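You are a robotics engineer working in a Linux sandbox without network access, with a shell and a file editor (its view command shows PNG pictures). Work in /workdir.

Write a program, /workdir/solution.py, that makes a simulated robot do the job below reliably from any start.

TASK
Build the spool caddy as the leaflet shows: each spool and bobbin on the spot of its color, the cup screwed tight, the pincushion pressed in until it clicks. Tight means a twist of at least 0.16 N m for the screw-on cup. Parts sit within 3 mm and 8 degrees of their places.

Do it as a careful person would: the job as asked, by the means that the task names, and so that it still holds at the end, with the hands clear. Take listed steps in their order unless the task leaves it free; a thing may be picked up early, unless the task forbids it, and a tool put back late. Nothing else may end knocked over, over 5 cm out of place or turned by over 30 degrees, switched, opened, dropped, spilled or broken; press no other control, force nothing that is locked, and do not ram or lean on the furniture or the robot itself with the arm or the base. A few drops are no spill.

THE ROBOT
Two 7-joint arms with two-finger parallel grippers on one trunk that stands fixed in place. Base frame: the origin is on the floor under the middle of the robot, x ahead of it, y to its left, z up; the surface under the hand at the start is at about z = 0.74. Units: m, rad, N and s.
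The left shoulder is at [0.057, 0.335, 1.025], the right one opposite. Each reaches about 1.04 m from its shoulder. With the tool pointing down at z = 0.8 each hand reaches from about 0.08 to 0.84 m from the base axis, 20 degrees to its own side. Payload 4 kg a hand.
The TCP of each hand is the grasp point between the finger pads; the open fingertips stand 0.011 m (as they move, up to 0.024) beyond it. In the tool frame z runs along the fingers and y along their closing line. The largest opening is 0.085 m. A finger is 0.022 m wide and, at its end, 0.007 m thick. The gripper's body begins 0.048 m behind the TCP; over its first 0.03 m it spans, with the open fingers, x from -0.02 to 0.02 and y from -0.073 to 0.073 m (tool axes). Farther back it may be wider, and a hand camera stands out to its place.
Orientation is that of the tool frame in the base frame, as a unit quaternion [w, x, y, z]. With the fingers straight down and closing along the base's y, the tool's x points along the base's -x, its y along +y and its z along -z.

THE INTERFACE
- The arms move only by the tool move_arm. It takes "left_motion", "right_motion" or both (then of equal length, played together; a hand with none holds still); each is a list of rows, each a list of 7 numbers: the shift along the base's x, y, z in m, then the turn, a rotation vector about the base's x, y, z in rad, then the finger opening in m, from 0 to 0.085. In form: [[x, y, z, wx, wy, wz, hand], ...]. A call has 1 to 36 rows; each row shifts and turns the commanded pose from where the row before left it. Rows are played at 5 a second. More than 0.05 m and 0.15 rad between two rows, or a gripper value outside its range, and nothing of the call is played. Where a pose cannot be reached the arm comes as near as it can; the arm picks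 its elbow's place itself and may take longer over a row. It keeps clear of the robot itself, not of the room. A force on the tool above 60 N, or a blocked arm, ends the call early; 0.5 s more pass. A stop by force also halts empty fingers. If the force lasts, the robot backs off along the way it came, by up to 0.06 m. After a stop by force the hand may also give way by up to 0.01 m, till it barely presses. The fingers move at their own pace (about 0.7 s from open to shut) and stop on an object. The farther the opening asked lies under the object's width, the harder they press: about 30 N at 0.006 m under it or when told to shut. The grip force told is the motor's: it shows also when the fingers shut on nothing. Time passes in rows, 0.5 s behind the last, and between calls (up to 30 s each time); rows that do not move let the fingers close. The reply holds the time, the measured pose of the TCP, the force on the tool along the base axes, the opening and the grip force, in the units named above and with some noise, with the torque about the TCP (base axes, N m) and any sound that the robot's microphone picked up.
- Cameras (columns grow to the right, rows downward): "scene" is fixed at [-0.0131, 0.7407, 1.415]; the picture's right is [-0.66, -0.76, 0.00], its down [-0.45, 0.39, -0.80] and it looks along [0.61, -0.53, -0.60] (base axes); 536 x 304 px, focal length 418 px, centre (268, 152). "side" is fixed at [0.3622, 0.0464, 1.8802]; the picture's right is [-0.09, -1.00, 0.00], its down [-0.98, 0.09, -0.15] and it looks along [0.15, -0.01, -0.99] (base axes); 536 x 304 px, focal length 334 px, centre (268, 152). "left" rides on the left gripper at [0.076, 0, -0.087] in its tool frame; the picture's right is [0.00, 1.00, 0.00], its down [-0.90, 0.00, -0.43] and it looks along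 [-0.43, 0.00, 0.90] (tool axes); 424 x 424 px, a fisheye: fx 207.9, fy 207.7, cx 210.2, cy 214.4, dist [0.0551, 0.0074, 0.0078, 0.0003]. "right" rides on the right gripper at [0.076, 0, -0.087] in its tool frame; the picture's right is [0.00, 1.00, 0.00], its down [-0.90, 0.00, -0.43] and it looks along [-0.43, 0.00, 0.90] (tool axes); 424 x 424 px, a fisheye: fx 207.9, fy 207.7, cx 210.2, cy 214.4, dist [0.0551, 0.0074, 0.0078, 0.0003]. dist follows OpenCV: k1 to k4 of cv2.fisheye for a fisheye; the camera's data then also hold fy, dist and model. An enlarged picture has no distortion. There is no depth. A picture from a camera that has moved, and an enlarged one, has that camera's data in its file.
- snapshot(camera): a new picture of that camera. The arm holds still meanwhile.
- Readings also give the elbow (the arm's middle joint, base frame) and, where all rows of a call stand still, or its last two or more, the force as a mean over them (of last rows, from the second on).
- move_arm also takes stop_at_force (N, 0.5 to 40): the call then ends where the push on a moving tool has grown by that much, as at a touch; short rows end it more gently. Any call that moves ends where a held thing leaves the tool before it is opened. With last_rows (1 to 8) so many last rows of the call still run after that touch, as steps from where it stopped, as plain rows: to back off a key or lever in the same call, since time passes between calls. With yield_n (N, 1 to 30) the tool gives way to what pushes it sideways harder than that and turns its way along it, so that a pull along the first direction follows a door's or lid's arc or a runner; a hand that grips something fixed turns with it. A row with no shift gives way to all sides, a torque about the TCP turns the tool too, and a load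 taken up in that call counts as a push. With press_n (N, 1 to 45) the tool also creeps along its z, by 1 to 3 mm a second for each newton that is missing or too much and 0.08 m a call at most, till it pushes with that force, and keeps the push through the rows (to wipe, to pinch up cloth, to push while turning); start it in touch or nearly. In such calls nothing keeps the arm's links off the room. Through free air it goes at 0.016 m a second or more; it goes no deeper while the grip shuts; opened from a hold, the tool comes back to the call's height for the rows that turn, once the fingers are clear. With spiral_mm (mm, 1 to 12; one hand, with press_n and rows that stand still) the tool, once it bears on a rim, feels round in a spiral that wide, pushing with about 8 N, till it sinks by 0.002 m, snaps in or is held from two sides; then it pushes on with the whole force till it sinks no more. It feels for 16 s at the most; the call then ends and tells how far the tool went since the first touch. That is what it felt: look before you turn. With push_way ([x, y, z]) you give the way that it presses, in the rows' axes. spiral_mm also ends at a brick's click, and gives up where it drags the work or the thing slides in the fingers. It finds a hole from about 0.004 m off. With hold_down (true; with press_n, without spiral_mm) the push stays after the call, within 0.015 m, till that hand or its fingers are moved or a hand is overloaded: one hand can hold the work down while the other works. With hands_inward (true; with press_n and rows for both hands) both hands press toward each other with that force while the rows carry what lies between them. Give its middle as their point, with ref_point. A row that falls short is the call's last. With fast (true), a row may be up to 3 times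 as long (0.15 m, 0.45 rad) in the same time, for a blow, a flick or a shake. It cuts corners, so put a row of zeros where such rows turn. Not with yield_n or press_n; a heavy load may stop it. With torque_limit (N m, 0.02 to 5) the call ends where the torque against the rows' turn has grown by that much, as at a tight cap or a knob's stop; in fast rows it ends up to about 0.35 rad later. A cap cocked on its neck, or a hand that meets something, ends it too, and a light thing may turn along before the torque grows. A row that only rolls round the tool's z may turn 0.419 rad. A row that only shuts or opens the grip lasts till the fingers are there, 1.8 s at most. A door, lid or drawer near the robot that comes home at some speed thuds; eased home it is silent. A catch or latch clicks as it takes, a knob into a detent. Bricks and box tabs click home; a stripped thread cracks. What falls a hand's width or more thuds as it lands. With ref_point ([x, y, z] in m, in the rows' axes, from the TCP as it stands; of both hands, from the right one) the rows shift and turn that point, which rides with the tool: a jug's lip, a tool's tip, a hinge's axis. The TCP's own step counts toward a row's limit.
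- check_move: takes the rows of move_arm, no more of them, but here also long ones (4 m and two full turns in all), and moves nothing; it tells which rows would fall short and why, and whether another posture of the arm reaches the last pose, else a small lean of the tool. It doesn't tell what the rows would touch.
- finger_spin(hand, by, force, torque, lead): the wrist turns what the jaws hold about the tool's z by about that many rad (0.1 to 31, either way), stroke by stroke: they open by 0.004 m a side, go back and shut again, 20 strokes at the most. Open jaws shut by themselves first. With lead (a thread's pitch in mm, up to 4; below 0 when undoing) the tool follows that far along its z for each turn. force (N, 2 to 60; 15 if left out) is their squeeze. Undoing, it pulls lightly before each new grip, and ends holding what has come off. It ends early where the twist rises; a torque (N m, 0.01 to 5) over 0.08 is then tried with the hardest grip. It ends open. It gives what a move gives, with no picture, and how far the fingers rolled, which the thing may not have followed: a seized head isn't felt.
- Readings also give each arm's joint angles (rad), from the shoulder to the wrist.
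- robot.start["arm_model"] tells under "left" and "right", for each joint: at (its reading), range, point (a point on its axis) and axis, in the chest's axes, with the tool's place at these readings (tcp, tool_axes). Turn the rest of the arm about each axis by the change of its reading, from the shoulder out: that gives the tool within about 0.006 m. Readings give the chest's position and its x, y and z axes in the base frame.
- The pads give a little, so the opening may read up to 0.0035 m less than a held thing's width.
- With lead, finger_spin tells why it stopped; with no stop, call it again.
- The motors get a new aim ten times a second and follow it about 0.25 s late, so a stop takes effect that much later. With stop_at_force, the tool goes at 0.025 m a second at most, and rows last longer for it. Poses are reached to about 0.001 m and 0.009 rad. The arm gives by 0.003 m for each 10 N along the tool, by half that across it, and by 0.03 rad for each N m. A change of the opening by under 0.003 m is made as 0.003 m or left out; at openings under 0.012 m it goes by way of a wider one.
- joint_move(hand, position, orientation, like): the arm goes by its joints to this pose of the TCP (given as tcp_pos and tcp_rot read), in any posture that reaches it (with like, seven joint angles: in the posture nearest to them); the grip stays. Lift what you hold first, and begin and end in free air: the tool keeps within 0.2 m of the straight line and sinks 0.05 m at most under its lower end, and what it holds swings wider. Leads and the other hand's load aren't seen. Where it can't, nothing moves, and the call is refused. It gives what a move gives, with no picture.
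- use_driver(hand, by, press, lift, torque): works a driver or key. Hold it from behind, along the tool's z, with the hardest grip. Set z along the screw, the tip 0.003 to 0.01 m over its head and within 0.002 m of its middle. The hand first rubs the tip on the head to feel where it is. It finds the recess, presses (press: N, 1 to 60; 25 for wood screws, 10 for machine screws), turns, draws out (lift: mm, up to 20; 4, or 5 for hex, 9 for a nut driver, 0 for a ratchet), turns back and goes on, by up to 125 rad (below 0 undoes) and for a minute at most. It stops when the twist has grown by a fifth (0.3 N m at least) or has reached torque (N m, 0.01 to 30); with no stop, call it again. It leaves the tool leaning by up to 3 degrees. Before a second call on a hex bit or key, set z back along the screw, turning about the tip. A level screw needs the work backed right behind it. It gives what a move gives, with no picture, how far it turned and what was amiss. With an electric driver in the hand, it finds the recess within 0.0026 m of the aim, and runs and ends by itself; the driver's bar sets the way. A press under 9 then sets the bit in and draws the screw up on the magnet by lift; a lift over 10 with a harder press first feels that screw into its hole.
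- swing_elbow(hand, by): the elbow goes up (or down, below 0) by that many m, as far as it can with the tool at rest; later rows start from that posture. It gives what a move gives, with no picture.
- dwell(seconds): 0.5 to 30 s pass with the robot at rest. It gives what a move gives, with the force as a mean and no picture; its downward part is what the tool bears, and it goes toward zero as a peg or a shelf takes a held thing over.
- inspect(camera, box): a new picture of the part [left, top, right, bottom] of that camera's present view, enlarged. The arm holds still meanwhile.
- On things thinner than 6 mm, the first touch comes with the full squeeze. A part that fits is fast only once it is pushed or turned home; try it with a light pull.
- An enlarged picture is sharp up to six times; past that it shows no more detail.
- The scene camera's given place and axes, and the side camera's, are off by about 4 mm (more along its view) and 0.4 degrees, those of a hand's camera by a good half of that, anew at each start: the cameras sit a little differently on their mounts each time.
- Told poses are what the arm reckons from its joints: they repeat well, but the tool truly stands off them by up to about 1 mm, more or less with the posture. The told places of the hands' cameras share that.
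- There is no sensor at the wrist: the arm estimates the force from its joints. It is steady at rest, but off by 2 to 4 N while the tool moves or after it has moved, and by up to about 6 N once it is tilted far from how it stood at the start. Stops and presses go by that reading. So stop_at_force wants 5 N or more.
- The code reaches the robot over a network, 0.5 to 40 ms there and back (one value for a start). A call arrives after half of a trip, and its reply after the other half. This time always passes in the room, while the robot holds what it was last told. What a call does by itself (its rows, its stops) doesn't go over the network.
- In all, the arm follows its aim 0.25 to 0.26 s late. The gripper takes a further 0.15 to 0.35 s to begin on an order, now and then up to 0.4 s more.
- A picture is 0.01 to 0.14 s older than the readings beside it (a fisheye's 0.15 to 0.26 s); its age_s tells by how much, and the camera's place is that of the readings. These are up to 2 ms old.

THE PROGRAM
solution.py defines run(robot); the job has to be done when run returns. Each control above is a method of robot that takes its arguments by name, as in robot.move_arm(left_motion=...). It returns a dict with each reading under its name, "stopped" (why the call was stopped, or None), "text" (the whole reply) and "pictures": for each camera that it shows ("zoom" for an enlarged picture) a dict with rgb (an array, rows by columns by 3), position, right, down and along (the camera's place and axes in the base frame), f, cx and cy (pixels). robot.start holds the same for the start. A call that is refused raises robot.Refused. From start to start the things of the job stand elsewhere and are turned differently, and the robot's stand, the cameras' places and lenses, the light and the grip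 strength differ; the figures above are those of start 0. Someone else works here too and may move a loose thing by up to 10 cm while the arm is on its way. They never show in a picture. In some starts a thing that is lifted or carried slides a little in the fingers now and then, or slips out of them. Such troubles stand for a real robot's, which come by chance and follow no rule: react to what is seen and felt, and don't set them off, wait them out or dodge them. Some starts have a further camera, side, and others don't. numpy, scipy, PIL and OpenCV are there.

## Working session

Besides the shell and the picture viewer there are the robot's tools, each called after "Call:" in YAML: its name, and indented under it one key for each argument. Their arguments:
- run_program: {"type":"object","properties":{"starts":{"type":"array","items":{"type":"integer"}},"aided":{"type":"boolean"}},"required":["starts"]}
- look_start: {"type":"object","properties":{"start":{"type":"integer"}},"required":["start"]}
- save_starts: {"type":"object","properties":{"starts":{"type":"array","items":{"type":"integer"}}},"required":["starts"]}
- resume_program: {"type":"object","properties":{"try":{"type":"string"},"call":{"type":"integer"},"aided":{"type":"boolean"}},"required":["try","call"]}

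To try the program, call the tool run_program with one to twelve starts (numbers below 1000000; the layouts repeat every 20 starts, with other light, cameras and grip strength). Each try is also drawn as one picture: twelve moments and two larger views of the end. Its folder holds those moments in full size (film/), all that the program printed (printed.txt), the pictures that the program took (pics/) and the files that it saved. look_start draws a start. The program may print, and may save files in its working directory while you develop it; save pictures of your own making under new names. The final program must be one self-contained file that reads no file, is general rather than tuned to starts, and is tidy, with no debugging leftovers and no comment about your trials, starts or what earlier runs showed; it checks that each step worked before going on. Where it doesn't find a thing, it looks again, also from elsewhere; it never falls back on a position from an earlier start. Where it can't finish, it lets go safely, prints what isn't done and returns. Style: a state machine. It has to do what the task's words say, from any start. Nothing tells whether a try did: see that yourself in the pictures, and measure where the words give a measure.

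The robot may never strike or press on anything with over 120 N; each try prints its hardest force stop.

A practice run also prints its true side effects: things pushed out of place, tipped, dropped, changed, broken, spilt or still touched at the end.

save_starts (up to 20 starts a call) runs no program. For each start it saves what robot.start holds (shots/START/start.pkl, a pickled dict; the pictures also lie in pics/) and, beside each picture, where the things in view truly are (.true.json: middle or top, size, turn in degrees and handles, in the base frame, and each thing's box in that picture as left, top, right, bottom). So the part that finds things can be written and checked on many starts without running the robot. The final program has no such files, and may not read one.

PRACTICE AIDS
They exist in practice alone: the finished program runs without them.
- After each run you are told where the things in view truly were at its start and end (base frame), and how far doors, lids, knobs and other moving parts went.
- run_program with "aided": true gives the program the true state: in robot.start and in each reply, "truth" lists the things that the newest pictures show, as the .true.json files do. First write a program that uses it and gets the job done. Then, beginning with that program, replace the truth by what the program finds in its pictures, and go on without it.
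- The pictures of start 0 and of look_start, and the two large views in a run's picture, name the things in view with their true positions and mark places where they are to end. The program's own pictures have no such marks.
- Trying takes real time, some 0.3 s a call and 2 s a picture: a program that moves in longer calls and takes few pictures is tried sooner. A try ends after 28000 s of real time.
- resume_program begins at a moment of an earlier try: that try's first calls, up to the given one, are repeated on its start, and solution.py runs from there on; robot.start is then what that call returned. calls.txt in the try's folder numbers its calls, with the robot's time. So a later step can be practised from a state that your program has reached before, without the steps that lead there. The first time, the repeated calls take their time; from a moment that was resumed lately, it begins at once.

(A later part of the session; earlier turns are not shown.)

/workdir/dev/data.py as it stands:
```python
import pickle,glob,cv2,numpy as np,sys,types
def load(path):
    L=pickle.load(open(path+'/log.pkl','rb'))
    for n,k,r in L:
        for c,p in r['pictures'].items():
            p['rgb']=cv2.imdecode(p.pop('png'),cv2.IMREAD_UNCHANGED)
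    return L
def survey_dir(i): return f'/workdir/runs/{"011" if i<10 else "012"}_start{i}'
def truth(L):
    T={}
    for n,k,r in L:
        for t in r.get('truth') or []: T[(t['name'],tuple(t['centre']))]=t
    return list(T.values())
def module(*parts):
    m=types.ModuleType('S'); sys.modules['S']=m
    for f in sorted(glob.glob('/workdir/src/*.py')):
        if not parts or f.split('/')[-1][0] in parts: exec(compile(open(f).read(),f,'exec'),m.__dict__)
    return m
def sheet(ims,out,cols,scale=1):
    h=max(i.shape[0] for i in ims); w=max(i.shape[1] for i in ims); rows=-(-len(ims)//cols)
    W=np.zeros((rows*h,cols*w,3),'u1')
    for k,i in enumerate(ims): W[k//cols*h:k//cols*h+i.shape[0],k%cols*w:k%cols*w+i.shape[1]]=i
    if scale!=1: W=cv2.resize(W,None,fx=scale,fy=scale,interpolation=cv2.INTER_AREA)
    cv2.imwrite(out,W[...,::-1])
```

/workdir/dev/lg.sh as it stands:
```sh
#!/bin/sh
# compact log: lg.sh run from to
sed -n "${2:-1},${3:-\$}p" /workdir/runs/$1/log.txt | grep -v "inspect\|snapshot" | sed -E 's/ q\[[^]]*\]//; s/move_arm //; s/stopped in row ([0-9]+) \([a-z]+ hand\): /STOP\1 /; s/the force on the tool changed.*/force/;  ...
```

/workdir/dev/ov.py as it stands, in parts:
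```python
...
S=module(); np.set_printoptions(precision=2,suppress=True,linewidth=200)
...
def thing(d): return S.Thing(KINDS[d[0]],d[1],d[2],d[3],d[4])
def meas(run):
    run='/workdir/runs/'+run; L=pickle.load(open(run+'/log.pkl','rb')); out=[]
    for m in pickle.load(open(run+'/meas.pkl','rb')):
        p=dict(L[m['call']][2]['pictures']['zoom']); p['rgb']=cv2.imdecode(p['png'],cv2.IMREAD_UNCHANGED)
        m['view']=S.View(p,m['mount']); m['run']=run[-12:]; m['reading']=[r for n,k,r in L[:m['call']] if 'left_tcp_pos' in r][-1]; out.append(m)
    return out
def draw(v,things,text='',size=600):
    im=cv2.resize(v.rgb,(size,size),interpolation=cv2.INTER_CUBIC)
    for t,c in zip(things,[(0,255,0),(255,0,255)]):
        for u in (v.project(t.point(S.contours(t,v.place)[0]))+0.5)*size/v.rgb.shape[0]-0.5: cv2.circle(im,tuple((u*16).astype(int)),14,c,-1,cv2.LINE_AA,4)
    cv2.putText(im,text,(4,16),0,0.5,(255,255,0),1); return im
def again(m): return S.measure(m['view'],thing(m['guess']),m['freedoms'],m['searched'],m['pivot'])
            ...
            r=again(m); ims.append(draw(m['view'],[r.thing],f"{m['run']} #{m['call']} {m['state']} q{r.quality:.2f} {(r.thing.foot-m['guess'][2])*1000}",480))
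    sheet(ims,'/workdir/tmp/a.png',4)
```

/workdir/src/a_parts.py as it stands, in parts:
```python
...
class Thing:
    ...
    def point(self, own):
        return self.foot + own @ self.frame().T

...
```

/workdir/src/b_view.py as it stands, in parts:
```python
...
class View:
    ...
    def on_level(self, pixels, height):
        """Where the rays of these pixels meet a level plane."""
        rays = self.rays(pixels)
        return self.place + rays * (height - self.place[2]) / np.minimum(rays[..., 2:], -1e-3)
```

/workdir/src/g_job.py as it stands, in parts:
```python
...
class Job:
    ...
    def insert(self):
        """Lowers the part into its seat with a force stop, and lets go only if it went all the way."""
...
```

```bash
cd /workdir && for i in 10; do n=$(grep -n "== screw" runs/016_start$i/log.txt | head -1 | cut -d: -f1);  m=$(grep -n "== approach pincushion" runs/016_start$i/log.txt | head -1 | cut -d: -f1); dev/lg.sh 016_start$i $n $m | grep "torque_limit\|M \|n=3 \|n=1 " | sed -E 's/p\[[^,]*,[^,]*,/z/' | cut -c1-110; echo; done; for i in 0 1 4 6 7 8 9 10 11 12; do n=$(grep -n "== screw" runs/016_start$i/log.txt | head -1 | cut -d: -f1);  m=$(grep -n "== approach pincushion" runs/016_start$i/log.txt | head -1 | cut -d: -f1); echo $i $((m-n)) $(sed -n "$n,${m}p" runs/016_start$i/log.txt | grep -c "torque grew") $(sed -n "$n,${m}p" runs/016_start$i/log.txt | grep "M cup" | cut -c11-42); done
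```

```text
    M cup q=0.85 d=[0.3, 0.0, -0.2] at=[0.7262, 0.0078, 0.8844] ax=[0.0, 0.0] dyaw=0.000
  #375 r n=3 {'saf': 8} t=625.3 z 0.9213] F[-0.4, -0.2, 1.3] Tz0.06 op0.0628 g0.0  
  #377 r n=1  t=629.8 z 0.9217] F[-3.3, -2.0, 0.9] Tz-0.01 op0.0488 g38.2  
  #378 r n=18 {'torque_limit': 0.3} t=633.9 z 0.9218] F[0.8, -3.6, -1.5] Tz-0.04 op0.0488 g37.2  
  #379 r n=1  t=635.0 z 0.9218] F[1.2, 0.0, -1.6] Tz-0.08 op0.0628 g0.0  
  #381 r n=1  t=640.7 z 0.9214] F[-3.3, -1.2, -0.3] Tz-0.07 op0.0488 g37.3  
  #382 r n=18 {'torque_limit': 0.3} t=644.8 z 0.9218] F[0.1, -4.4, 0.5] Tz0.17 op0.0488 g36.9  
  #383 r n=1  t=646.1 z 0.9217] F[-0.1, -1.8, -0.2] Tz0.25 op0.0632 g0.0  
  #385 r n=1  t=652.2 z 0.9216] F[-4.0, -0.3, -0.1] Tz-0.2 op0.0484 g37.2  
  #386 r n=18 {'torque_limit': 0.3} t=655.6 z 0.9218] F[-0.6, 0.7, -0.7] Tz-0.1 op0.0484 g37.6 STOP11 the torq
  #387 r n=3  t=656.7 z 0.9218] F[2.8, -0.7, 0.1] Tz0.14 op0.0484 g37.2  
  #388 r n=1  t=657.8 z 0.9199] F[0.6, -0.8, -1.6] Tz0.1 op0.0628 g0.0  
  #389 r n=1  t=659.6 z 0.9202] F[0.5, -0.8, -1.6] Tz0.09 op0.0484 g36.9  
  #390 r n=8 {'torque_limit': 0.3} t=661.7 z 0.9203] F[-0.1, -1.7, 1.4] Tz0.08 op0.0484 g37.4  
  #391 r n=1  t=662.8 z 0.9203] F[-0.1, -1.3, 1.5] Tz0.1 op0.0628 g0.0  
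  #393 r n=1  t=668.8 z 0.9203] F[-1.8, 0.2, 0.1] Tz-0.32 op0.0488 g37.6  
  #394 r n=18 {'torque_limit': 0.3} t=672.0 z 0.9203] F[-1.4, -0.7, -0.4] Tz-0.12 op0.0488 g38.1 STOP9 the tor
  #395 r n=3  t=673.1 z 0.9203] F[-0.5, -0.9, -0.9] Tz0.05 op0.0488 g37.8  
  #396 r n=1  t=674.2 z 0.9203] F[-0.6, -0.7, -0.9] Tz0.04 op0.0632 g0.0  
  #397 r n=1  t=675.9 z 0.9204] F[-0.6, -0.6, -0.9] Tz0.01 op0.0488 g37.3  
  #398 r n=10 {'torque_limit': 0.3} t=678.4 z 0.9204] F[1.3, -3.1, 2.5] Tz0.05 op0.0488 g37.6  
  #399 r n=1  t=679.5 z 0.9194] F[0.7, -1.0, 0.0] Tz0.03 op0.0632 g0.1  
  #401 r n=1  t=685.4 z 0.9198] F[-0.6, -1.0, -0.1] Tz0.03 op0.0488 g37.6  
  #402 r n=18 {'torque_limit': 0.3} t=689.5 z 0.9198] F[0.4, -4.5, 0.9] Tz0.11 op0.0488 g37.6  
  #403 r n=1  t=690.8 z 0.9194] F[0.0, -2.3, 1.6] Tz0.08 op0.0632 g0.1  
  #405 r n=1  t=696.7 z 0.9195] F[-2.6, -1.2, 0.6] Tz-0.16 op0.0488 g38.2  
  #406 r n=18 {'torque_limit': 0.3} t=700.6 z 0.9194] F[-0.6, -2.4, 0.2] Tz0.13 op0.0488 g37.5 STOP16 the torq
  #407 r n=3  t=701.7 z 0.9194] F[-0.4, -4.4, -0.1] Tz0.14 op0.0488 g38.0  
  #408 r n=1  t=702.8 z 0.9192] F[-0.1, -0.3, -0.1] Tz0.12 op0.0632 g0.1  
  #410 r n=1  t=708.5 z 0.9191] F[-0.8, -0.5, -0.2] Tz-0.16 op0.0488 g37.7  
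  #411 r n=18 {'torque_limit': 0.3} t=713.0 z 0.9191] F[0.2, -1.8, 0.0] Tz0.06 op0.0488 g37.3  
  #412 r n=1  t=714.3 z 0.9191] F[0.0, -1.7, 0.0] Tz0.11 op0.0628 g0.0  
  #414 r n=1  t=720.2 z 0.9193] F[-1.0, -1.3, -0.5] Tz-0.15 op0.0488 g37.4  
  #415 r n=18 {'torque_limit': 0.3} t=724.3 z 0.9195] F[0.4, -1.8, -0.4] Tz0.21 op0.0488 g37.2  
  #416 r n=1  t=725.6 z 0.9195] F[-0.2, -1.9, -0.4] Tz0.25 op0.0628 g0.1  
  #418 r n=1  t=731.5 z 0.9194] F[-2.1, -0.1, 0.1] Tz-0.21 op0.0488 g37.9  
  #419 r n=18 {'torque_limit': 0.3} t=736.1 z 0.9195] F[-0.1, -1.3, 0.0] Tz0.15 op0.0488 g37.8  
  #420 r n=1  t=737.2 z 0.9193] F[-0.7, -1.1, -0.1] Tz0.14 op0.0632 g0.1  
  #422 r n=1  t=742.9 z 0.9196] F[-0.5, 0.5, 2.4] Tz-0.12 op0.0488 g37.6  
  #423 r n=18 {'torque_limit': 0.3} t=747.8 z 0.9198] F[1.4, -0.9, 2.9] Tz0.07 op0.0488 g37.2  
  #424 r n=1  t=749.1 z 0.9188] F[0.6, -0.6, 0.0] Tz0.06 op0.0632 g0.0  
  #426 r n=1  t=755.1 z 0.9194] F[0.0, 0.2, -0.5] Tz-0.09 op0.0488 g37.7  
  #427 r n=18 {'torque_limit': 0.3} t=759.2 z 0.9198] F[0.2, -1.4, 1.5] Tz0.01 op0.0488 g37.4  
  #428 r n=1  t=760.4 z 0.9187] F[1.3, -0.8, -0.6] Tz0.07 op0.0632 g0.0  
  #430 r n=1  t=766.3 z 0.9192] F[-0.5, 0.0, -0.4] Tz-0.1 op0.0488 g37.5  
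  #431 r n=18 {'torque_limit': 0.3} t=770.4 z 0.9194] F[0.9, -1.1, -0.1] Tz0.11 op0.0488 g37.4  
  #432 r n=1  t=771.5 z 0.9194] F[0.1, -1.5, -0.2] Tz0.12 op0.0628 g0.1  
  #434 r n=1  t=777.2 z 0.9194] F[-0.8, -0.7, 0.4] Tz-0.18 op0.0488 g37.5  
  #435 r n=18 {'torque_limit': 0.3} t=780.3 z 0.9197] F[0.3, -0.9, 0.1] Tz-0.02 op0.0488 g37.6 STOP12 the torq
  #436 r n=3  t=781.4 z 0.9197] F[-4.0, -2.5, 4.4] Tz-0.02 op0.0488 g37.2  
  #437 r n=1  t=783.1 z 0.9197] F[-0.3, -0.8, 0.5] Tz-0.03 op0.0628 g0.1  
  #438 r n=1  t=784.9 z 0.9198] F[-0.2, -0.5, 0.8] Tz-0.08 op0.0488 g37.9  
  #439 r n=7 {'torque_limit': 0.3} t=786.8 z 0.9198] F[-4.1, -0.9, 4.8] Tz-0.03 op0.0488 g37.2  
  #440 r n=1  t=788.4 z 0.9198] F[-0.3, 0.9, 0.1] Tz-0.02 op0.0628 g0.1  
  #442 r n=1  t=794.3 z 0.9163] F[-4.1, -1.0, 0.0] Tz-0.17 op0.0488 g37.2  
  #443 r n=18 {'torque_limit': 0.3} t=799.2 z 0.9162] F[0.0, -1.9, 1.4] Tz0.21 op0.0488 g37.5  
  #444 r n=1  t=800.3 z 0.9151] F[0.1, -1.2, -0.9] Tz0.0 op0.0632 g0.0  
  #446 r n=1  t=806.2 z 0.9155] F[-0.5, 1.0, 0.4] Tz-0.08 op0.0484 g37.8  
  #447 r n=3  t=807.3 z 0.9155] F[-0.5, 0.4, 0.8] Tz-0.13 op0.0484 g37.9  
  #448 r n=1  t=808.6 z 0.9154] F[-0.5, 0.1, 0.7] Tz-0.13 op0.0628 g0.0  
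  #449 r n=1  t=810.3 z 0.9155] F[-0.4, 0.2, 0.8] Tz-0.11 op0.0484 g37.4  
  #450 r n=17 {'torque_limit': 0.3} t=815.0 z 0.9158] F[-1.0, -1.3, 0.1] Tz0.15 op0.0484 g37.7  
  #451 r n=1  t=816.1 z 0.9158] F[-0.4, -0.9, 0.1] Tz0.02 op0.0628 g0.1  
  #453 r n=1  t=822.1 z 0.916] F[-2.5, -1.2, 1.1] Tz-0.11 op0.0488 g37.1  
  #454 r n=18 {'torque_limit': 0.3} t=827.5 z 0.9162] F[0.0, -0.6, 0.8] Tz0.1 op0.0488 g37.0  
  #455 r n=1  t=828.6 z 0.9156] F[-0.6, -0.2, -1.7] Tz0.01 op0.0632 g0.1  
  #457 r n=1  t=834.5 z 0.9158] F[-2.2, -0.6, -0.9] Tz-0.17 op0.0488 g37.3  
  #458 r n=18 {'torque_limit': 0.3} t=838.6 z 0.9163] F[-1.7, -1.4, 0.2] Tz-0.11 op0.0488 g37.4  
  #459 r n=1  t=839.7 z 0.9156] F[-0.6, 0.8, -0.6] Tz-0.08 op0.0632 g0.1  
  #461 r n=1  t=845.6 z 0.9153] F[-4.9, -1.5, -0.6] Tz-0.31 op0.0488 g38.2  
  #462 r n=18 {'torque_limit': 0.3} t=850.2 z 0.9156] F[0.3, -0.7, 1.2] Tz-0.13 op0.0488 g37.8 STOP15 the torq
  #463 r n=3  t=851.3 z 0.9156] F[1.1, -1.1, 4.8] Tz0.2 op0.0488 g37.9  
  #464 r n=1  t=852.4 z 0.914] F[2.0, -0.6, 1.5] Tz0.05 op0.0632 g0.1  
  #466 r n=1  t=857.7 z 0.9137] F[-0.5, 0.8, 0.2] Tz-0.08 op0.0484 g36.8  
  #467 r n=18 {'torque_limit': 0.3} t=858.9 z 0.9136] F[-2.5, -0.9, 0.1] Tz-0.37 op0.0484 g37.5 STOP4 the torq
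  #468 r n=3  t=860.0 z 0.9138] F[-4.3, 0.9, 0.9] Tz0.08 op0.0484 g37.4  
  #469 r n=1  t=861.1 z 0.9136] F[-0.3, 0.7, 1.1] Tz-0.13 op0.0628 g0.2  
  #470 r n=1  t=862.7 z 0.9141] F[-4.2, 0.4, 2.1] Tz-0.15 op0.0484 g38.1  
  #471 r n=3  t=863.9 z 0.9139] F[-1.0, 2.0, 0.4] Tz0.7 op0.0484 g37.0  
  #472 r n=1  t=865.2 z 0.914] F[-0.1, 1.4, 0.6] Tz-0.12 op0.0628 g0.1  
    M cup q=0.87 d=[0.3, 1.8, 0.4] at=[0.7266, 0.0096, 0.8774] ax=[0.0, 0.0] dyaw=0.000

0 59 3 q=0.93 d=[0.4, 0.4, -0.2] at=[0. q=0.90 d=[-0.0, 0.2, 0.2] at=[0.
1 57 2 q=0.93 d=[1.5, -0.3, -0.4] at=[0 q=0.83 d=[-0.5, 1.0, -0.5] at=[0
4 60 1 q=0.92 d=[1.3, -0.1, 0.3] at=[0. q=0.95 d=[0.6, -0.2, -0.4] at=[0
6 52 1 q=0.95 d=[0.4, 1.8, -0.2] at=[0. q=0.96 d=[0.4, 0.4, 0.1] at=[0.6
7 99 7 q=0.87 d=[0.2, 0.9, 0.2] at=[0.7 q=0.86 d=[-0.1, 0.3, -0.3] at=[0
8 68 5 q=0.94 d=[-0.6, -1.6, -0.0] at=[ q=0.83 d=[0.5, -0.3, 0.4] at=[0.
9 68 1 q=0.90 d=[0.1, 0.2, 0.3] at=[0.6 q=0.90 d=[0.3, -0.1, -0.0] at=[0
10 109 6 q=0.85 d=[0.3, 0.0, -0.2] at=[0. q=0.87 d=[0.3, 1.8, 0.4] at=[0.7
11 56 2 q=0.94 d=[0.4, 0.1, -0.2] at=[0. q=0.88 d=[0.7, 0.0, 0.9] at=[0.6
12 72 1 q=0.85 d=[0.3, 0.4, -0.3] at=[0. q=0.91 d=[0.5, 0.6, 1.3] at=[0.6
```

```bash
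cd /workdir && cat > tmp/t2.py <<'E'
import sys; sys.path.insert(0,'/workdir/dev')
from ov import *
for i in (0,1,4,6,7,8,9,10,11,12):
    L=pickle.load(open(f'runs/016_start{i}/log.pkl','rb')); M=pickle.load(open(f'runs/016_start{i}/meas.pkl','rb'))
    for m in [m for m in M if m['guess'][0]=='pincushion'][:3]:
        out=[]
        for j in range(m['call']-2,m['call']+5):
            for t in L[j][2].get('truth') or []:
                if 'cushion' in t['name']: out.append((j,t['centre'],t['tilt'],t['size'][2]))
        f=thing(m['found']); print(i,m['call'],m['state'],(f.point(np.array([0,0,0.019]))*1000).round(1),f.axis[:2]*57,out[:1],out[-1:])
E
python3 tmp/t2.py; head -c 1500 runs/016_start10/calls.txt; python3 - <<'E'
import pickle,numpy as np
A=[]
for i in (0,6,7,9,10):
    L=pickle.load(open(f'/workdir/runs/016_start{i}/log.pkl','rb')); last=L[0][2]; ok=True
    for n,k,r in L[1:]:
        if n=='move_arm':
            h='left' if 'left_motion' in k else 'right'; rows=np.array(k[h+'_motion'])[:,:3]
            if not r['stopped'] and not last.get('stopped') and len(rows)>8:
                e=np.array(r[h+'_tcp_pos'])-last[h+'_tcp_pos']-rows.sum(0)
                if abs(e).max()<0.006: A.append(np.c_[e,*[(np.round(rows/q)*q-rows).sum(0) for q in (1e-4,2e-4,5e-4,1e-3)]])
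        if 'left_tcp_pos' in r: last=r
A=np.concatenate(A); print(len(A),A.std(0)*1000,np.linalg.lstsq(A[:,1:],A[:,0],rcond=None)[0])
E
```

```text
0 593 approach [773.2 464.1 759.1] [0. 0.] [] []
0 600 aim [536.6  70.1 987.1] [0.46 0.25] [] []
0 608 aim [538.8  66.2 986.4] [0.54 0.04] [] []
1 411 approach [744.4 547.1 759.1] [0. 0.] [(411, [0.742, 0.547, 0.759], 0, 0.038)] [(415, [0.743, 0.547, 0.828], 0, 0.038)]
1 418 aim [555.2 161.3 985.8] [ 0.44 -0.17] [(416, [0.553, 0.161, 0.986], 0, 0.038)] [(418, [0.553, 0.162, 0.986], 0, 0.038)]
1 426 aim [571.2 197.5 987.1] [ 0.71 -0.29] [(426, [0.569, 0.198, 0.986], 1, 0.038)] [(426, [0.569, 0.198, 0.986], 1, 0.038)]
4 525 approach [867.7 412.3 759.1] [0. 0.] [] []
4 532 aim [613.   85.8 989. ] [0.31 0.11] [(531, [0.612, 0.085, 0.986], 3, 0.038)] [(532, [0.612, 0.085, 0.986], 3, 0.038)]
4 540 aim [615.6  85.5 985.5] [0.3  0.11] [(540, [0.615, 0.084, 0.982], 3, 0.038)] [(540, [0.615, 0.084, 0.982], 3, 0.038)]
6 459 approach [365.4 318.8 759.2] [0. 0.] [(458, [0.365, 0.319, 0.759], 0, 0.038)] [(463, [0.365, 0.319, 0.829], 0, 0.038)]
6 466 aim [ 610.8 -112.2  986.6] [-0.27  2.02] [(464, [0.611, -0.112, 0.986], 0, 0.038)] [(464, [0.611, -0.112, 0.986], 0, 0.038)]
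6 474 aim [ 612.6 -110.2  985.8] [-0.09  0.31] [] []
7 535 approach [767.  227.9 759.1] [0. 0.] [] []
7 542 aim [604.  126.5 986.8] [ 0.77 -0.41] [(541, [0.603, 0.127, 0.985], 0, 0.038)] [(542, [0.603, 0.127, 0.985], 0, 0.038)]
7 550 check [714.1  81.  919.1] [0. 0.] [] []
8 564 approach [573.7 428.4 759.1] [0. 0.] [] []
8 571 aim [496.1  92.3 989. ] [ 1.01 -0.74] [] []
8 579 aim [496.8  91.9 985.5] [ 0.18 -0.08] [] []
9 497 approach [573.3 416.6 759.1] [0. 0.] [(497, [0.573, 0.417, 0.759], 0, 0.038)] [(501, [0.573, 0.418, 0.83], 0, 0.038)]
9 504 aim [541.   46.3 987.3] [ 0.63 -0.73] [(502, [0.54, 0.047, 0.985], 0, 0.038)] [(504, [0.54, 0.047, 0.985], 0, 0.038)]
9 512 check [644.7 -14.5 919. ] [0. 0.] [] []
10 479 approach [810.5 468.9 759.1] [0. 0.] [(479, [0.809, 0.469, 0.759], 0, 0.038)] [(483, [0.81, 0.469, 0.83], 0, 0.038)]
10 486 aim [631.5  53.6 988.7] [0.56 0.01] [(484, [0.631, 0.055, 0.986], 0, 0.038)] [(486, [0.631, 0.055, 0.986], 0, 0.038)]
10 494 aim [642.5  70.9 986.7] [ 0.13 -0.09] [(494, [0.642, 0.072, 0.984], 1, 0.038)] [(494, [0.642, 0.072, 0.984], 1, 0.038)]
11 479 approach [532.2 340.1 759.1] [0. 0.] [] []
11 486 aim [519.2 154.4 986.4] [ 1.52 -0.6 ] [(485, [0.518, 0.154, 0.985], 0, 0.038)] [(486, [0.518, 0.154, 0.985], 0, 0.038)]
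11 494 check [643.9 104.4 918.9] [0. 0.] [] []
12 463 approach [468.3 231.  759.1] [0. 0.] [] []
12 470 aim [576.6 -94.7 989. ] [1.12 0.62] [] []
12 478 check [686.3 -44.3 918.7] [0. 0.] [] []
1 6.3 s move_arm
2 12.7 s move_arm
3 13.8 s move_arm
4 13.8 s snapshot
5 16.7 s move_arm
6 16.7 s snapshot
7 19.4 s move_arm
8 19.4 s snapshot
9 21.9 s move_arm
10 23.0 s move_arm
11 23.0 s snapshot
12 25.9 s move_arm
13 25.9 s snapshot
14 28.7 s move_arm
15 28.7 s snapshot
16 43.0 s move_arm
17 43.0 s inspect
18 46.6 s move_arm
19 46.6 s inspect
20 50.2 s move_arm
21 50.2 s inspect
22 57.1 s move_arm
23 63.8 s move_arm
24 63.8 s inspect
25 67.4 s move_arm
26 67.4 s inspect
27 71.0 s move_arm
28 71.0 s inspect
29 78.3 s move_arm
30 78.3 s snapshot
31 78.4 s inspect
32 80.2 s move_arm
33 83.7 s move_arm
34 84.8 s move_arm
35 86.5 s move_arm
36 90.3 s move_arm
37 90.3 s snapshot
38 90.3 s inspect
39 90.4 s inspect
40 92.2 s move_arm
41 93.6 s move_arm
42 95.7 s move_arm
43 96.8 s move_arm
44 98.7 s move_arm
45 100.2 s move_arm
46 100.2 s inspect
47 103.5 s move_arm
48 103.5 s snapshot
49 103.5 s inspect
50 104.7 s move_arm
51 108.2 s move_arm
52 109.5 s move_arm
53 111.2 s move_arm
54 115.6 s move_arm
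55 115.6 s snapshot
56 115.7 s inspect
57 115.8 s inspect
58 117.5 s move_arm
59 118.9 s move_arm
60 121.0 s move_arm
61 122.2 s move_arm
62 123.9 s move_arm
63 125.0 s move_arm
64 125.0 s inspect
65 129.4 s move_arm
66 133.8 s move_arm
67 133.8 s snapshot
68 133.8 s inspect
69 135.4 s move_arm
70 138.9 s move_arm
71 140.2 s move_arm
72 142.0 s move_arm
73 146.4 s move_arm
74 146.4 s snapshot
75 146.4 s inspect
76 146.5 s inspect
77 148.2 s move_arm
78 149.7 s move_arm
79 151.8 s 1923 [0.53639862 0.26818819 0.54608612 1.19195326 2.46686218] [ 0.75489415  0.00440002  0.01112251 -0.01903904]
```

```bash
cd /workdir && cat > tmp/t3.py <<'E'
import sys; sys.path.insert(0,'/workdir/dev')
from ov import *
ims=[]
for i in (1,4,6,7,9,10,11):
    L=pickle.load(open(f'runs/016_start{i}/log.pkl','rb'))
    for m in [m for m in meas(f'016_start{i}') if m['guess'][0]=='pincushion'][:3]:
        ts=[t for j in range(m['call']-2,m['call']+1) for t in L[j][2].get('truth') or [] if 'cushion' in t['name']]
        if not ts or ts[-1]['tilt']>0: continue
        c=np.array(ts[-1]['centre']); foot=c-[0,0,0.019]; r=again(m); v=m['view']
        best=None
        for h in np.arange(30,46,0.1):
            p=v.on_level(r.pixels,foot[2]+h*1e-3)[:,:2]; x=np.linalg.lstsq(np.c_[2*p,np.ones(len(p))],(p*p).sum(1),rcond=None)[0]
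            e=x[:2]-c[:2]
            if best is None or np.linalg.norm(e)<best[0]: best=(np.linalg.norm(e),h,np.sqrt(x[2]+x[:2]@x[:2])*1e3)
        d=v.place-c; print(i,m['state'],'slant %.2f'%(np.hypot(*d[:2])/d[2]),'side err %.1f h %.1f R %.2f'%(best[0]*1e3,best[1],best[2]))
        ims.append(draw(v,[S.replace(r.thing,foot=foot,axis=S.UP)],f'{i} {m["state"]}',480))
sheet(ims[:8],'/workdir/tmp/a.png',4)
E
python3 tmp/t3.py
```

```text
1 approach slant 0.29 side err 0.7 h 30.4 R 7.78
1 aim slant 0.47 side err 0.4 h 32.8 R 7.70
6 approach slant 0.77 side err 0.2 h 37.3 R 7.49
6 aim slant 1.50 side err 0.3 h 38.3 R 7.09
7 aim slant 0.45 side err 0.0 h 36.7 R 7.58
9 approach slant 0.27 side err 0.2 h 36.6 R 7.51
9 aim slant 0.42 side err 0.1 h 36.6 R 7.61
10 approach slant 0.34 side err 0.4 h 41.2 R 7.34
10 aim slant 0.28 side err 1.0 h 36.4 R 7.60
11 aim slant 0.60 side err 0.8 h 36.8 R 7.61
```

View /workdir/tmp/a.png

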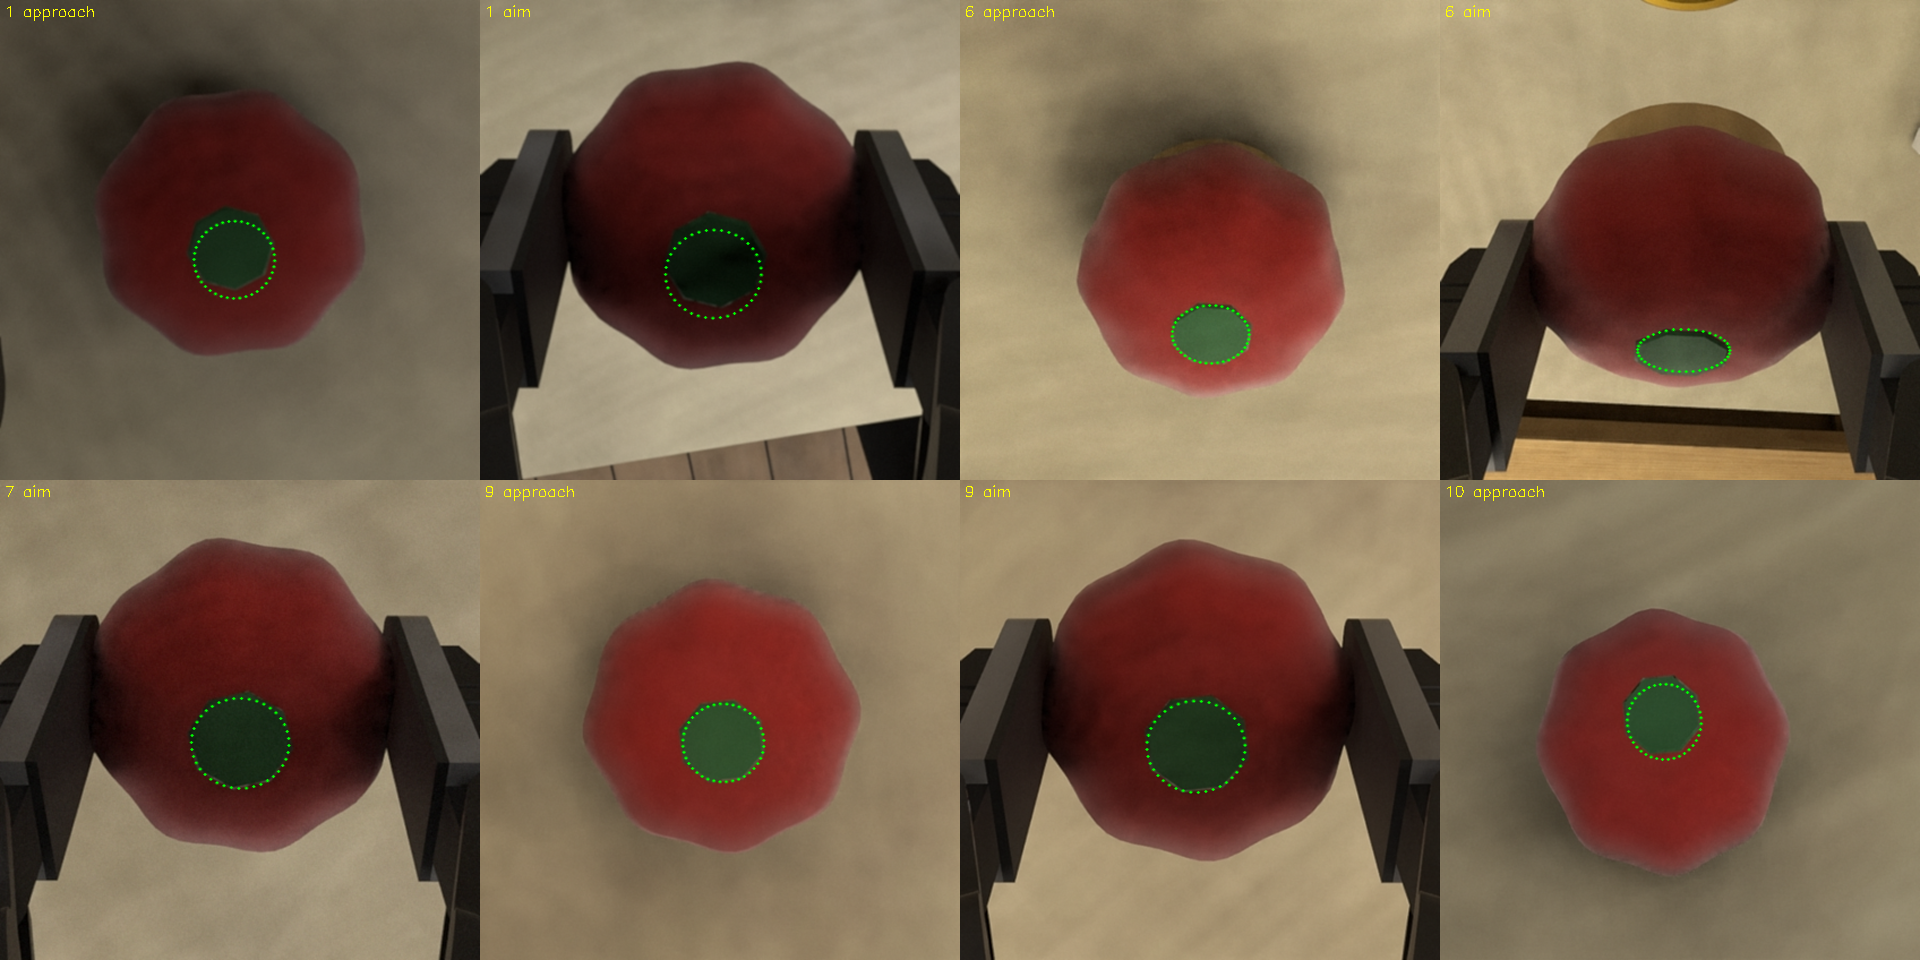

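```bash
cd /workdir && show(){ n=$(grep -n "$2" runs/016_start$1/log.txt | head -1 | cut -d: -f1); echo "--- $1"; dev/lg.sh 016_start$1 $((n-$3)) $((n+$4)) | cut -c1-150; }; show 7 "grip (deck)" 11 3; show 9 "grip (deck)" 11 3; show 7 "grip (cup)" 11 2; show 9 "grip (red spool)" 11 2; show 11 "red bobbin does not" 14 1; show 3 "no longer" 5 1; for i in 7 9; do grep -A3 "== approach deck" runs/016_start$i/log.txt | grep -v "#"; grep "M deck" runs/016_start$i/log.txt | head -4;  grep "M cup\|M red spool" runs/016_start$i/log.txt | head -7; done
```

```text
--- 7
  #227 l n=13  t=377.7 p[0.42, 0.4499, 1.0798] F[-1.6, 0.7, 0.0] Tz0.01 op0.0851 g0.0  
== approach deck right
  #228 r n=18  t=381.8 p[0.7307, -0.2045, 0.852] F[1.7, 0.9, 1.4] Tz0.13 op0.0323 g0.1  
    M deck q=0.90 d=[0.9, 2.0, -0.2] at=[0.7519, -0.1082, 0.7398] ax=[0.0, 0.0] dyaw=0.006
== grip deck right
  #231 r n=5  t=383.6 p[0.7509, -0.1149, 0.853] F[0.9, -1.3, 0.4] Tz0.05 op0.0323 g0.0  
  #232 r n=3 {'saf': 8} t=387.1 p[0.7507, -0.1153, 0.7823] F[-1.1, 0.3, 2.6] Tz0.02 op0.0323 g0.0  
  #233 r n=1  t=388.2 p[0.7507, -0.1153, 0.7825] F[-1.1, 0.5, 2.8] Tz0.01 op0.022 g29.5  
  #234 r n=6  t=390.1 p[0.7502, -0.1154, 0.8533] F[-0.2, 0.4, 3.7] Tz-0.08 op0.0 g21.2 STOP6 the held thing left the tool
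!! grip (deck): the right arm was stopped: STOP6 the held thing left the tool
== recover deck right load z=0.8108
  #235 r n=1  t=391.3 p[0.7502, -0.1154, 0.8533] F[-0.2, 0.4, 3.8] Tz-0.08 op0.0328 g0.0  
== survey deck right
--- 9
  #269 r n=16  t=447.0 p[0.4201, -0.4499, 1.0803] F[0.2, 0.6, 0.7] Tz0.06 op0.0853 g0.1  
== approach deck left
  #270 l n=22  t=451.9 p[0.4294, -0.241, 0.8514] F[-0.3, 0.9, -0.7] Tz-0.01 op0.0323 g0.1  
    M deck q=0.92 d=[3.8, 2.0, -0.3] at=[0.4338, -0.2402, 0.7397] ax=[0.0, 0.0] dyaw=-0.017
== grip deck left
  #273 l n=3  t=453.3 p[0.4331, -0.2391, 0.8518] F[-1.8, 0.2, -0.4] Tz0.05 op0.0323 g0.1  
  #274 l n=3 {'saf': 8} t=456.8 p[0.4332, -0.239, 0.781] F[0.0, 1.0, 0.1] Tz0.09 op0.0323 g0.1  
  #275 l n=1  t=458.1 p[0.4332, -0.239, 0.7815] F[-0.4, 1.0, 0.5] Tz0.04 op0.022 g35.5  
  #276 l n=6  t=460.0 p[0.4341, -0.2392, 0.8517] F[0.8, 0.3, -1.5] Tz-0.07 op0.0 g28.3 STOP6 the held thing left the tool
!! grip (deck): the left arm was stopped: STOP6 the held thing left the tool
== recover deck left load z=0.8102
  #277 l n=1  t=461.2 p[0.4341, -0.2392, 0.8517] F[0.9, 0.3, -1.6] Tz-0.07 op0.0328 g0.1  
== survey deck left
--- 7
== choose purple bobbin left
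  #397 l n=14  t=649.6 p[0.4206, 0.4499, 1.0792] F[-0.1, 1.2, -0.4] Tz0.14 op0.0851 g0.0  
== approach cup right
  #398 r n=15  t=653.1 p[0.7079, -0.4103, 0.8468] F[2.1, -0.4, 0.2] Tz0.12 op0.0627 g0.1  
    M cup q=0.87 d=[-0.2, 2.3, 0.5] at=[0.7583, -0.3134, 0.7405] ax=[0.0, 0.0] dyaw=0.000
== grip cup right
  #401 r n=5  t=654.7 p[0.7577, -0.3149, 0.8474] F[0.3, 0.6, 0.1] Tz-0.01 op0.0627 g0.2  
  #402 r n=3 {'saf': 8} t=658.2 p[0.7575, -0.3155, 0.777] F[0.1, 0.2, 1.6] Tz0.02 op0.0627 g0.0  
  #403 r n=1  t=659.7 p[0.7575, -0.3154, 0.7769] F[0.1, 0.2, 1.6] Tz0.01 op0.0 g23.1  
!! grip (cup): the fingers did not close on the cup
== recover cup right
  #404 r n=1  t=661.2 p[0.7575, -0.3154, 0.777] F[0.1, 0.2, 1.6] Tz0.02 op0.0627 g0.1  
--- 9
    M pin q=0.77 d=[0.0, -0.0, -1.0] at=[0.6263, 0.0522, 0.747] ax=[-0.043, 0.004] dyaw=0.000
== choose pin left
== approach red spool left
  #127 l n=16  t=217.1 p[0.7704, 0.222, 0.8577] F[-1.0, 0.0, -1.2] Tz0.13 op0.0448 g0.0  
    M red spool q=0.91 d=[0.9, 1.8, -0.1] at=[0.7729, 0.2238, 0.7399] ax=[0.0, 0.0] dyaw=0.000
== grip red spool left
  #130 l n=3  t=218.3 p[0.7713, 0.2235, 0.857] F[-0.3, 0.1, -3.1] Tz0.06 op0.0448 g0.0  
  #131 l n=3 {'saf': 8} t=221.9 p[0.7706, 0.2232, 0.7873] F[0.4, -0.2, -1.7] Tz-0.04 op0.0448 g0.2  
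  #132 l n=1  t=223.2 p[0.7708, 0.2228, 0.7882] F[-0.9, -0.3, -1.4] Tz-0.01 op0.0 g25.5  
!! grip (red spool): the fingers did not close on the spool
== recover red spool left
  #133 l n=1  t=224.5 p[0.7709, 0.2228, 0.7874] F[-2.6, 0.0, -1.3] Tz0.14 op0.0444 g0.1  
--- 11
  #298 r n=18  t=482.1 p[0.7539, -0.2488, 0.8386] F[1.4, 0.3, 0.0] Tz-0.11 op0.0307 g0.1  
    M red bobbin q=0.96 d=[-0.1, -2.6, -0.2] at=[0.7757, -0.1849, 0.7398] ax=[0.0, 0.0] dyaw=0.000
== grip red bobbin right
  #301 r n=4  t=483.6 p[0.7724, -0.1939, 0.8384] F[1.0, -0.7, 1.0] Tz-0.01 op0.0307 g0.1  
  #302 r n=3 {'saf': 8} t=487.1 p[0.7724, -0.1941, 0.7681] F[-0.1, -0.7, 1.2] Tz0.01 op0.0307 g0.0  
  #303 r n=1  t=488.2 p[0.7724, -0.1942, 0.7682] F[-0.1, -0.8, 1.4] Tz0.02 op0.0205 g31.3  
  #304 r n=6  t=490.1 p[0.7724, -0.1942, 0.839] F[1.1, -1.0, 1.9] Tz-0.01 op0.0205 g31.9  
== aim red bobbin right load z=0.8108
  #305 r n=34  t=497.5 p[0.5566, 0.1611, 0.9519] F[1.2, -0.8, -0.1] Tz-0.11 op0.0205 g31.8  
    M red bobbin q=0.28 d=[-0.1, -0.0, -7.7] at=[0.5654, 0.1568, 0.916] ax=[0.002, -0.002] dyaw=0.000
!! aim (red bobbin): the red bobbin does not show between the fingers
== recover red bobbin right load z=0.9237
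--- 3
  #144 l n=8 {'saf': 8} t=217.5 p[0.5523, 0.0407, 0.8309] F[0.6, 0.0, 1.1] Tz-0.05 op0.0056 g37.2 STOP4 force
  #145 l n=6  t=219.2 p[0.5519, 0.0417, 0.901] F[1.8, -0.2, 1.6] Tz-0.07 op0.0056 g37.6  
== aim pin left load z=0.8368
  #146 l n=3  t=220.4 p[0.5529, 0.0408, 0.8822] F[0.1, 0.7, 1.5] Tz0.02 op0.0056 g37.5  
!! aim (pin): the yellow bobbin is no longer where it was
== recover pin left load z=0.8180
== approach deck right
--
== approach deck right
    M deck q=0.90 d=[0.9, 2.0, -0.2] at=[0.7519, -0.1082, 0.7398] ax=[0.0, 0.0] dyaw=0.006
    M deck q=0.92 d=[1.5, -1.1, 0.5] at=[0.751, -0.1091, 0.7405] ax=[0.0, 0.0] dyaw=0.021
    M deck q=0.81 d=[0.3, 0.2, -0.3] at=[0.64, 0.0849, 0.9164] ax=[0.001, -0.003] dyaw=-0.002
    M deck q=0.96 d=[-0.3, -0.5, 0.2] at=[0.7137, 0.0795, 0.8472] ax=[0.0, 0.0] dyaw=0.000
    M red spool q=0.93 d=[-0.4, -1.5, -0.2] at=[0.7303, 0.4928, 0.7398] ax=[0.0, 0.0] dyaw=0.000
    M red spool q=0.92 d=[0.3, 0.1, -0.4] at=[0.6314, 0.0803, 0.8392] ax=[0.006, 0.004] dyaw=-0.000
    M red spool q=0.92 d=[-0.4, 0.5, 0.1] at=[0.6443, 0.087, 0.7621] ax=[0.0, 0.0] dyaw=0.000
    M cup q=0.87 d=[-0.2, 2.3, 0.5] at=[0.7583, -0.3134, 0.7405] ax=[0.0, 0.0] dyaw=0.000
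    M cup q=0.93 d=[-0.7, -1.6, -0.0] at=[0.82, -0.2753, 0.74] ax=[0.0, 0.0] dyaw=0.000
    M cup q=0.84 d=[-0.6, -0.1, -0.1] at=[0.6241, 0.0239, 0.9473] ax=[0.015, 0.007] dyaw=0.000
    M cup q=0.87 d=[-0.4, 0.4, 0.2] at=[0.7132, 0.0803, 0.8848] ax=[0.0, 0.0] dyaw=0.000
== approach deck left
--
== approach deck left
    M deck q=0.92 d=[3.8, 2.0, -0.3] at=[0.4338, -0.2402, 0.7397] ax=[0.0, 0.0] dyaw=-0.017
    M deck q=0.90 d=[0.8, 1.0, -0.2] at=[0.4353, -0.2405, 0.7398] ax=[0.0, 0.0] dyaw=-0.009
    M deck q=0.65 d=[-1.1, 0.4, -0.0] at=[0.5352, 0.0369, 0.9175] ax=[-0.003, -0.003] dyaw=0.098
    M deck q=0.95 d=[-0.4, -0.3, -0.7] at=[0.6437, -0.0149, 0.8463] ax=[0.0, 0.0] dyaw=0.011
    M red spool q=0.91 d=[0.9, 1.8, -0.1] at=[0.7729, 0.2238, 0.7399] ax=[0.0, 0.0] dyaw=0.000
    M red spool q=0.87 d=[1.1, 2.2, 0.5] at=[0.7918, 0.2992, 0.7405] ax=[0.0, 0.0] dyaw=0.000
    M red spool q=0.84 d=[-1.0, -0.3, -0.5] at=[0.4874, -0.0941, 0.8392] ax=[0.003, 0.004] dyaw=-0.000
    M red spool q=0.89 d=[0.7, 0.1, 0.1] at=[0.5759, -0.0107, 0.7621] ax=[0.0, 0.0] dyaw=0.000
    M cup q=0.94 d=[1.7, 2.5, 0.1] at=[0.5029, -0.401, 0.7401] ax=[0.0, 0.0] dyaw=0.000
    M cup q=0.92 d=[-0.1, -0.4, 0.4] at=[0.6429, -0.0146, 0.9475] ax=[0.006, 0.005] dyaw=0.000
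    M cup q=0.94 d=[0.2, 0.2, 0.5] at=[0.6438, -0.0149, 0.8851] ax=[0.0, 0.0] dyaw=0.000
```

```bash
cd /workdir && cat > tmp/h3.py <<'E'
import sys; sys.path.insert(0,'/workdir/dev')
from ov import *
ims=[]
for i,kind,calls in ((11,'bobbin',range(300,340)),(4,'bobbin',range(345,350)),(6,'bobbin',range(308,312)),(7,'column',range(216,220)),(9,'deck',range(290,330))):
    ms=[m for m in meas(f'016_start{i}') if m['guess'][0]==kind and m['call'] in calls and m['pivot'] is not None][:2]
    for m in ms:
        ts=[(t['centre'],t['tilt']) for t in m['reading'].get('truth') or [] if np.linalg.norm(np.array(t['centre'][:2])-m['guess'][2][:2])<0.012 and t['centre'][2]>0.88]
        r=again(m); print(i,m['call'],m['guess'][2],r.thing.foot,r.thing.axis,ts,m['reading']['right_opening'],m['reading']['left_opening'])
        ims.append(draw(m['view'],[r.thing,thing(m['guess'])],f"{i} #{m['call']} q{r.quality:.2f} {(r.thing.foot-m['guess'][2])*1000}",480))
sheet(ims,'/workdir/tmp/a.png',4)
E
python3 tmp/h3.py
```

```text
11 307 [0.57 0.16 0.92] [0.57 0.16 0.92] [-0.  0.  1.] [([0.564, 0.157, 0.929], 0)] 0.0205 0.0853
11 324 [0.56 0.16 0.92] [0.57 0.16 0.92] [-0.01  0.    1.  ] [([0.564, 0.157, 0.929], 0)] 0.0205 0.0853
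4 347 [0.62 0.09 0.92] [0.62 0.09 0.93] [ 0.01 -0.    1.  ] [([0.615, 0.085, 0.931], 4)] 0.0853 0.0205
6 310 [ 0.58 -0.12  0.92] [ 0.58 -0.12  0.92] [0.01 0.   1.  ] [([0.581, -0.116, 0.929], 0)] 0.0204 0.0852
7 218 [0.6  0.12 0.92] [0.6  0.12 0.91] [-0.04  0.01  1.  ] [] 0.0851 0.0332
9 302 [0.54 0.04 0.92] [0.54 0.04 0.92] [-0. -0.  1.] [([0.535, 0.037, 0.933], 1)] 0.0853 0.0216
```

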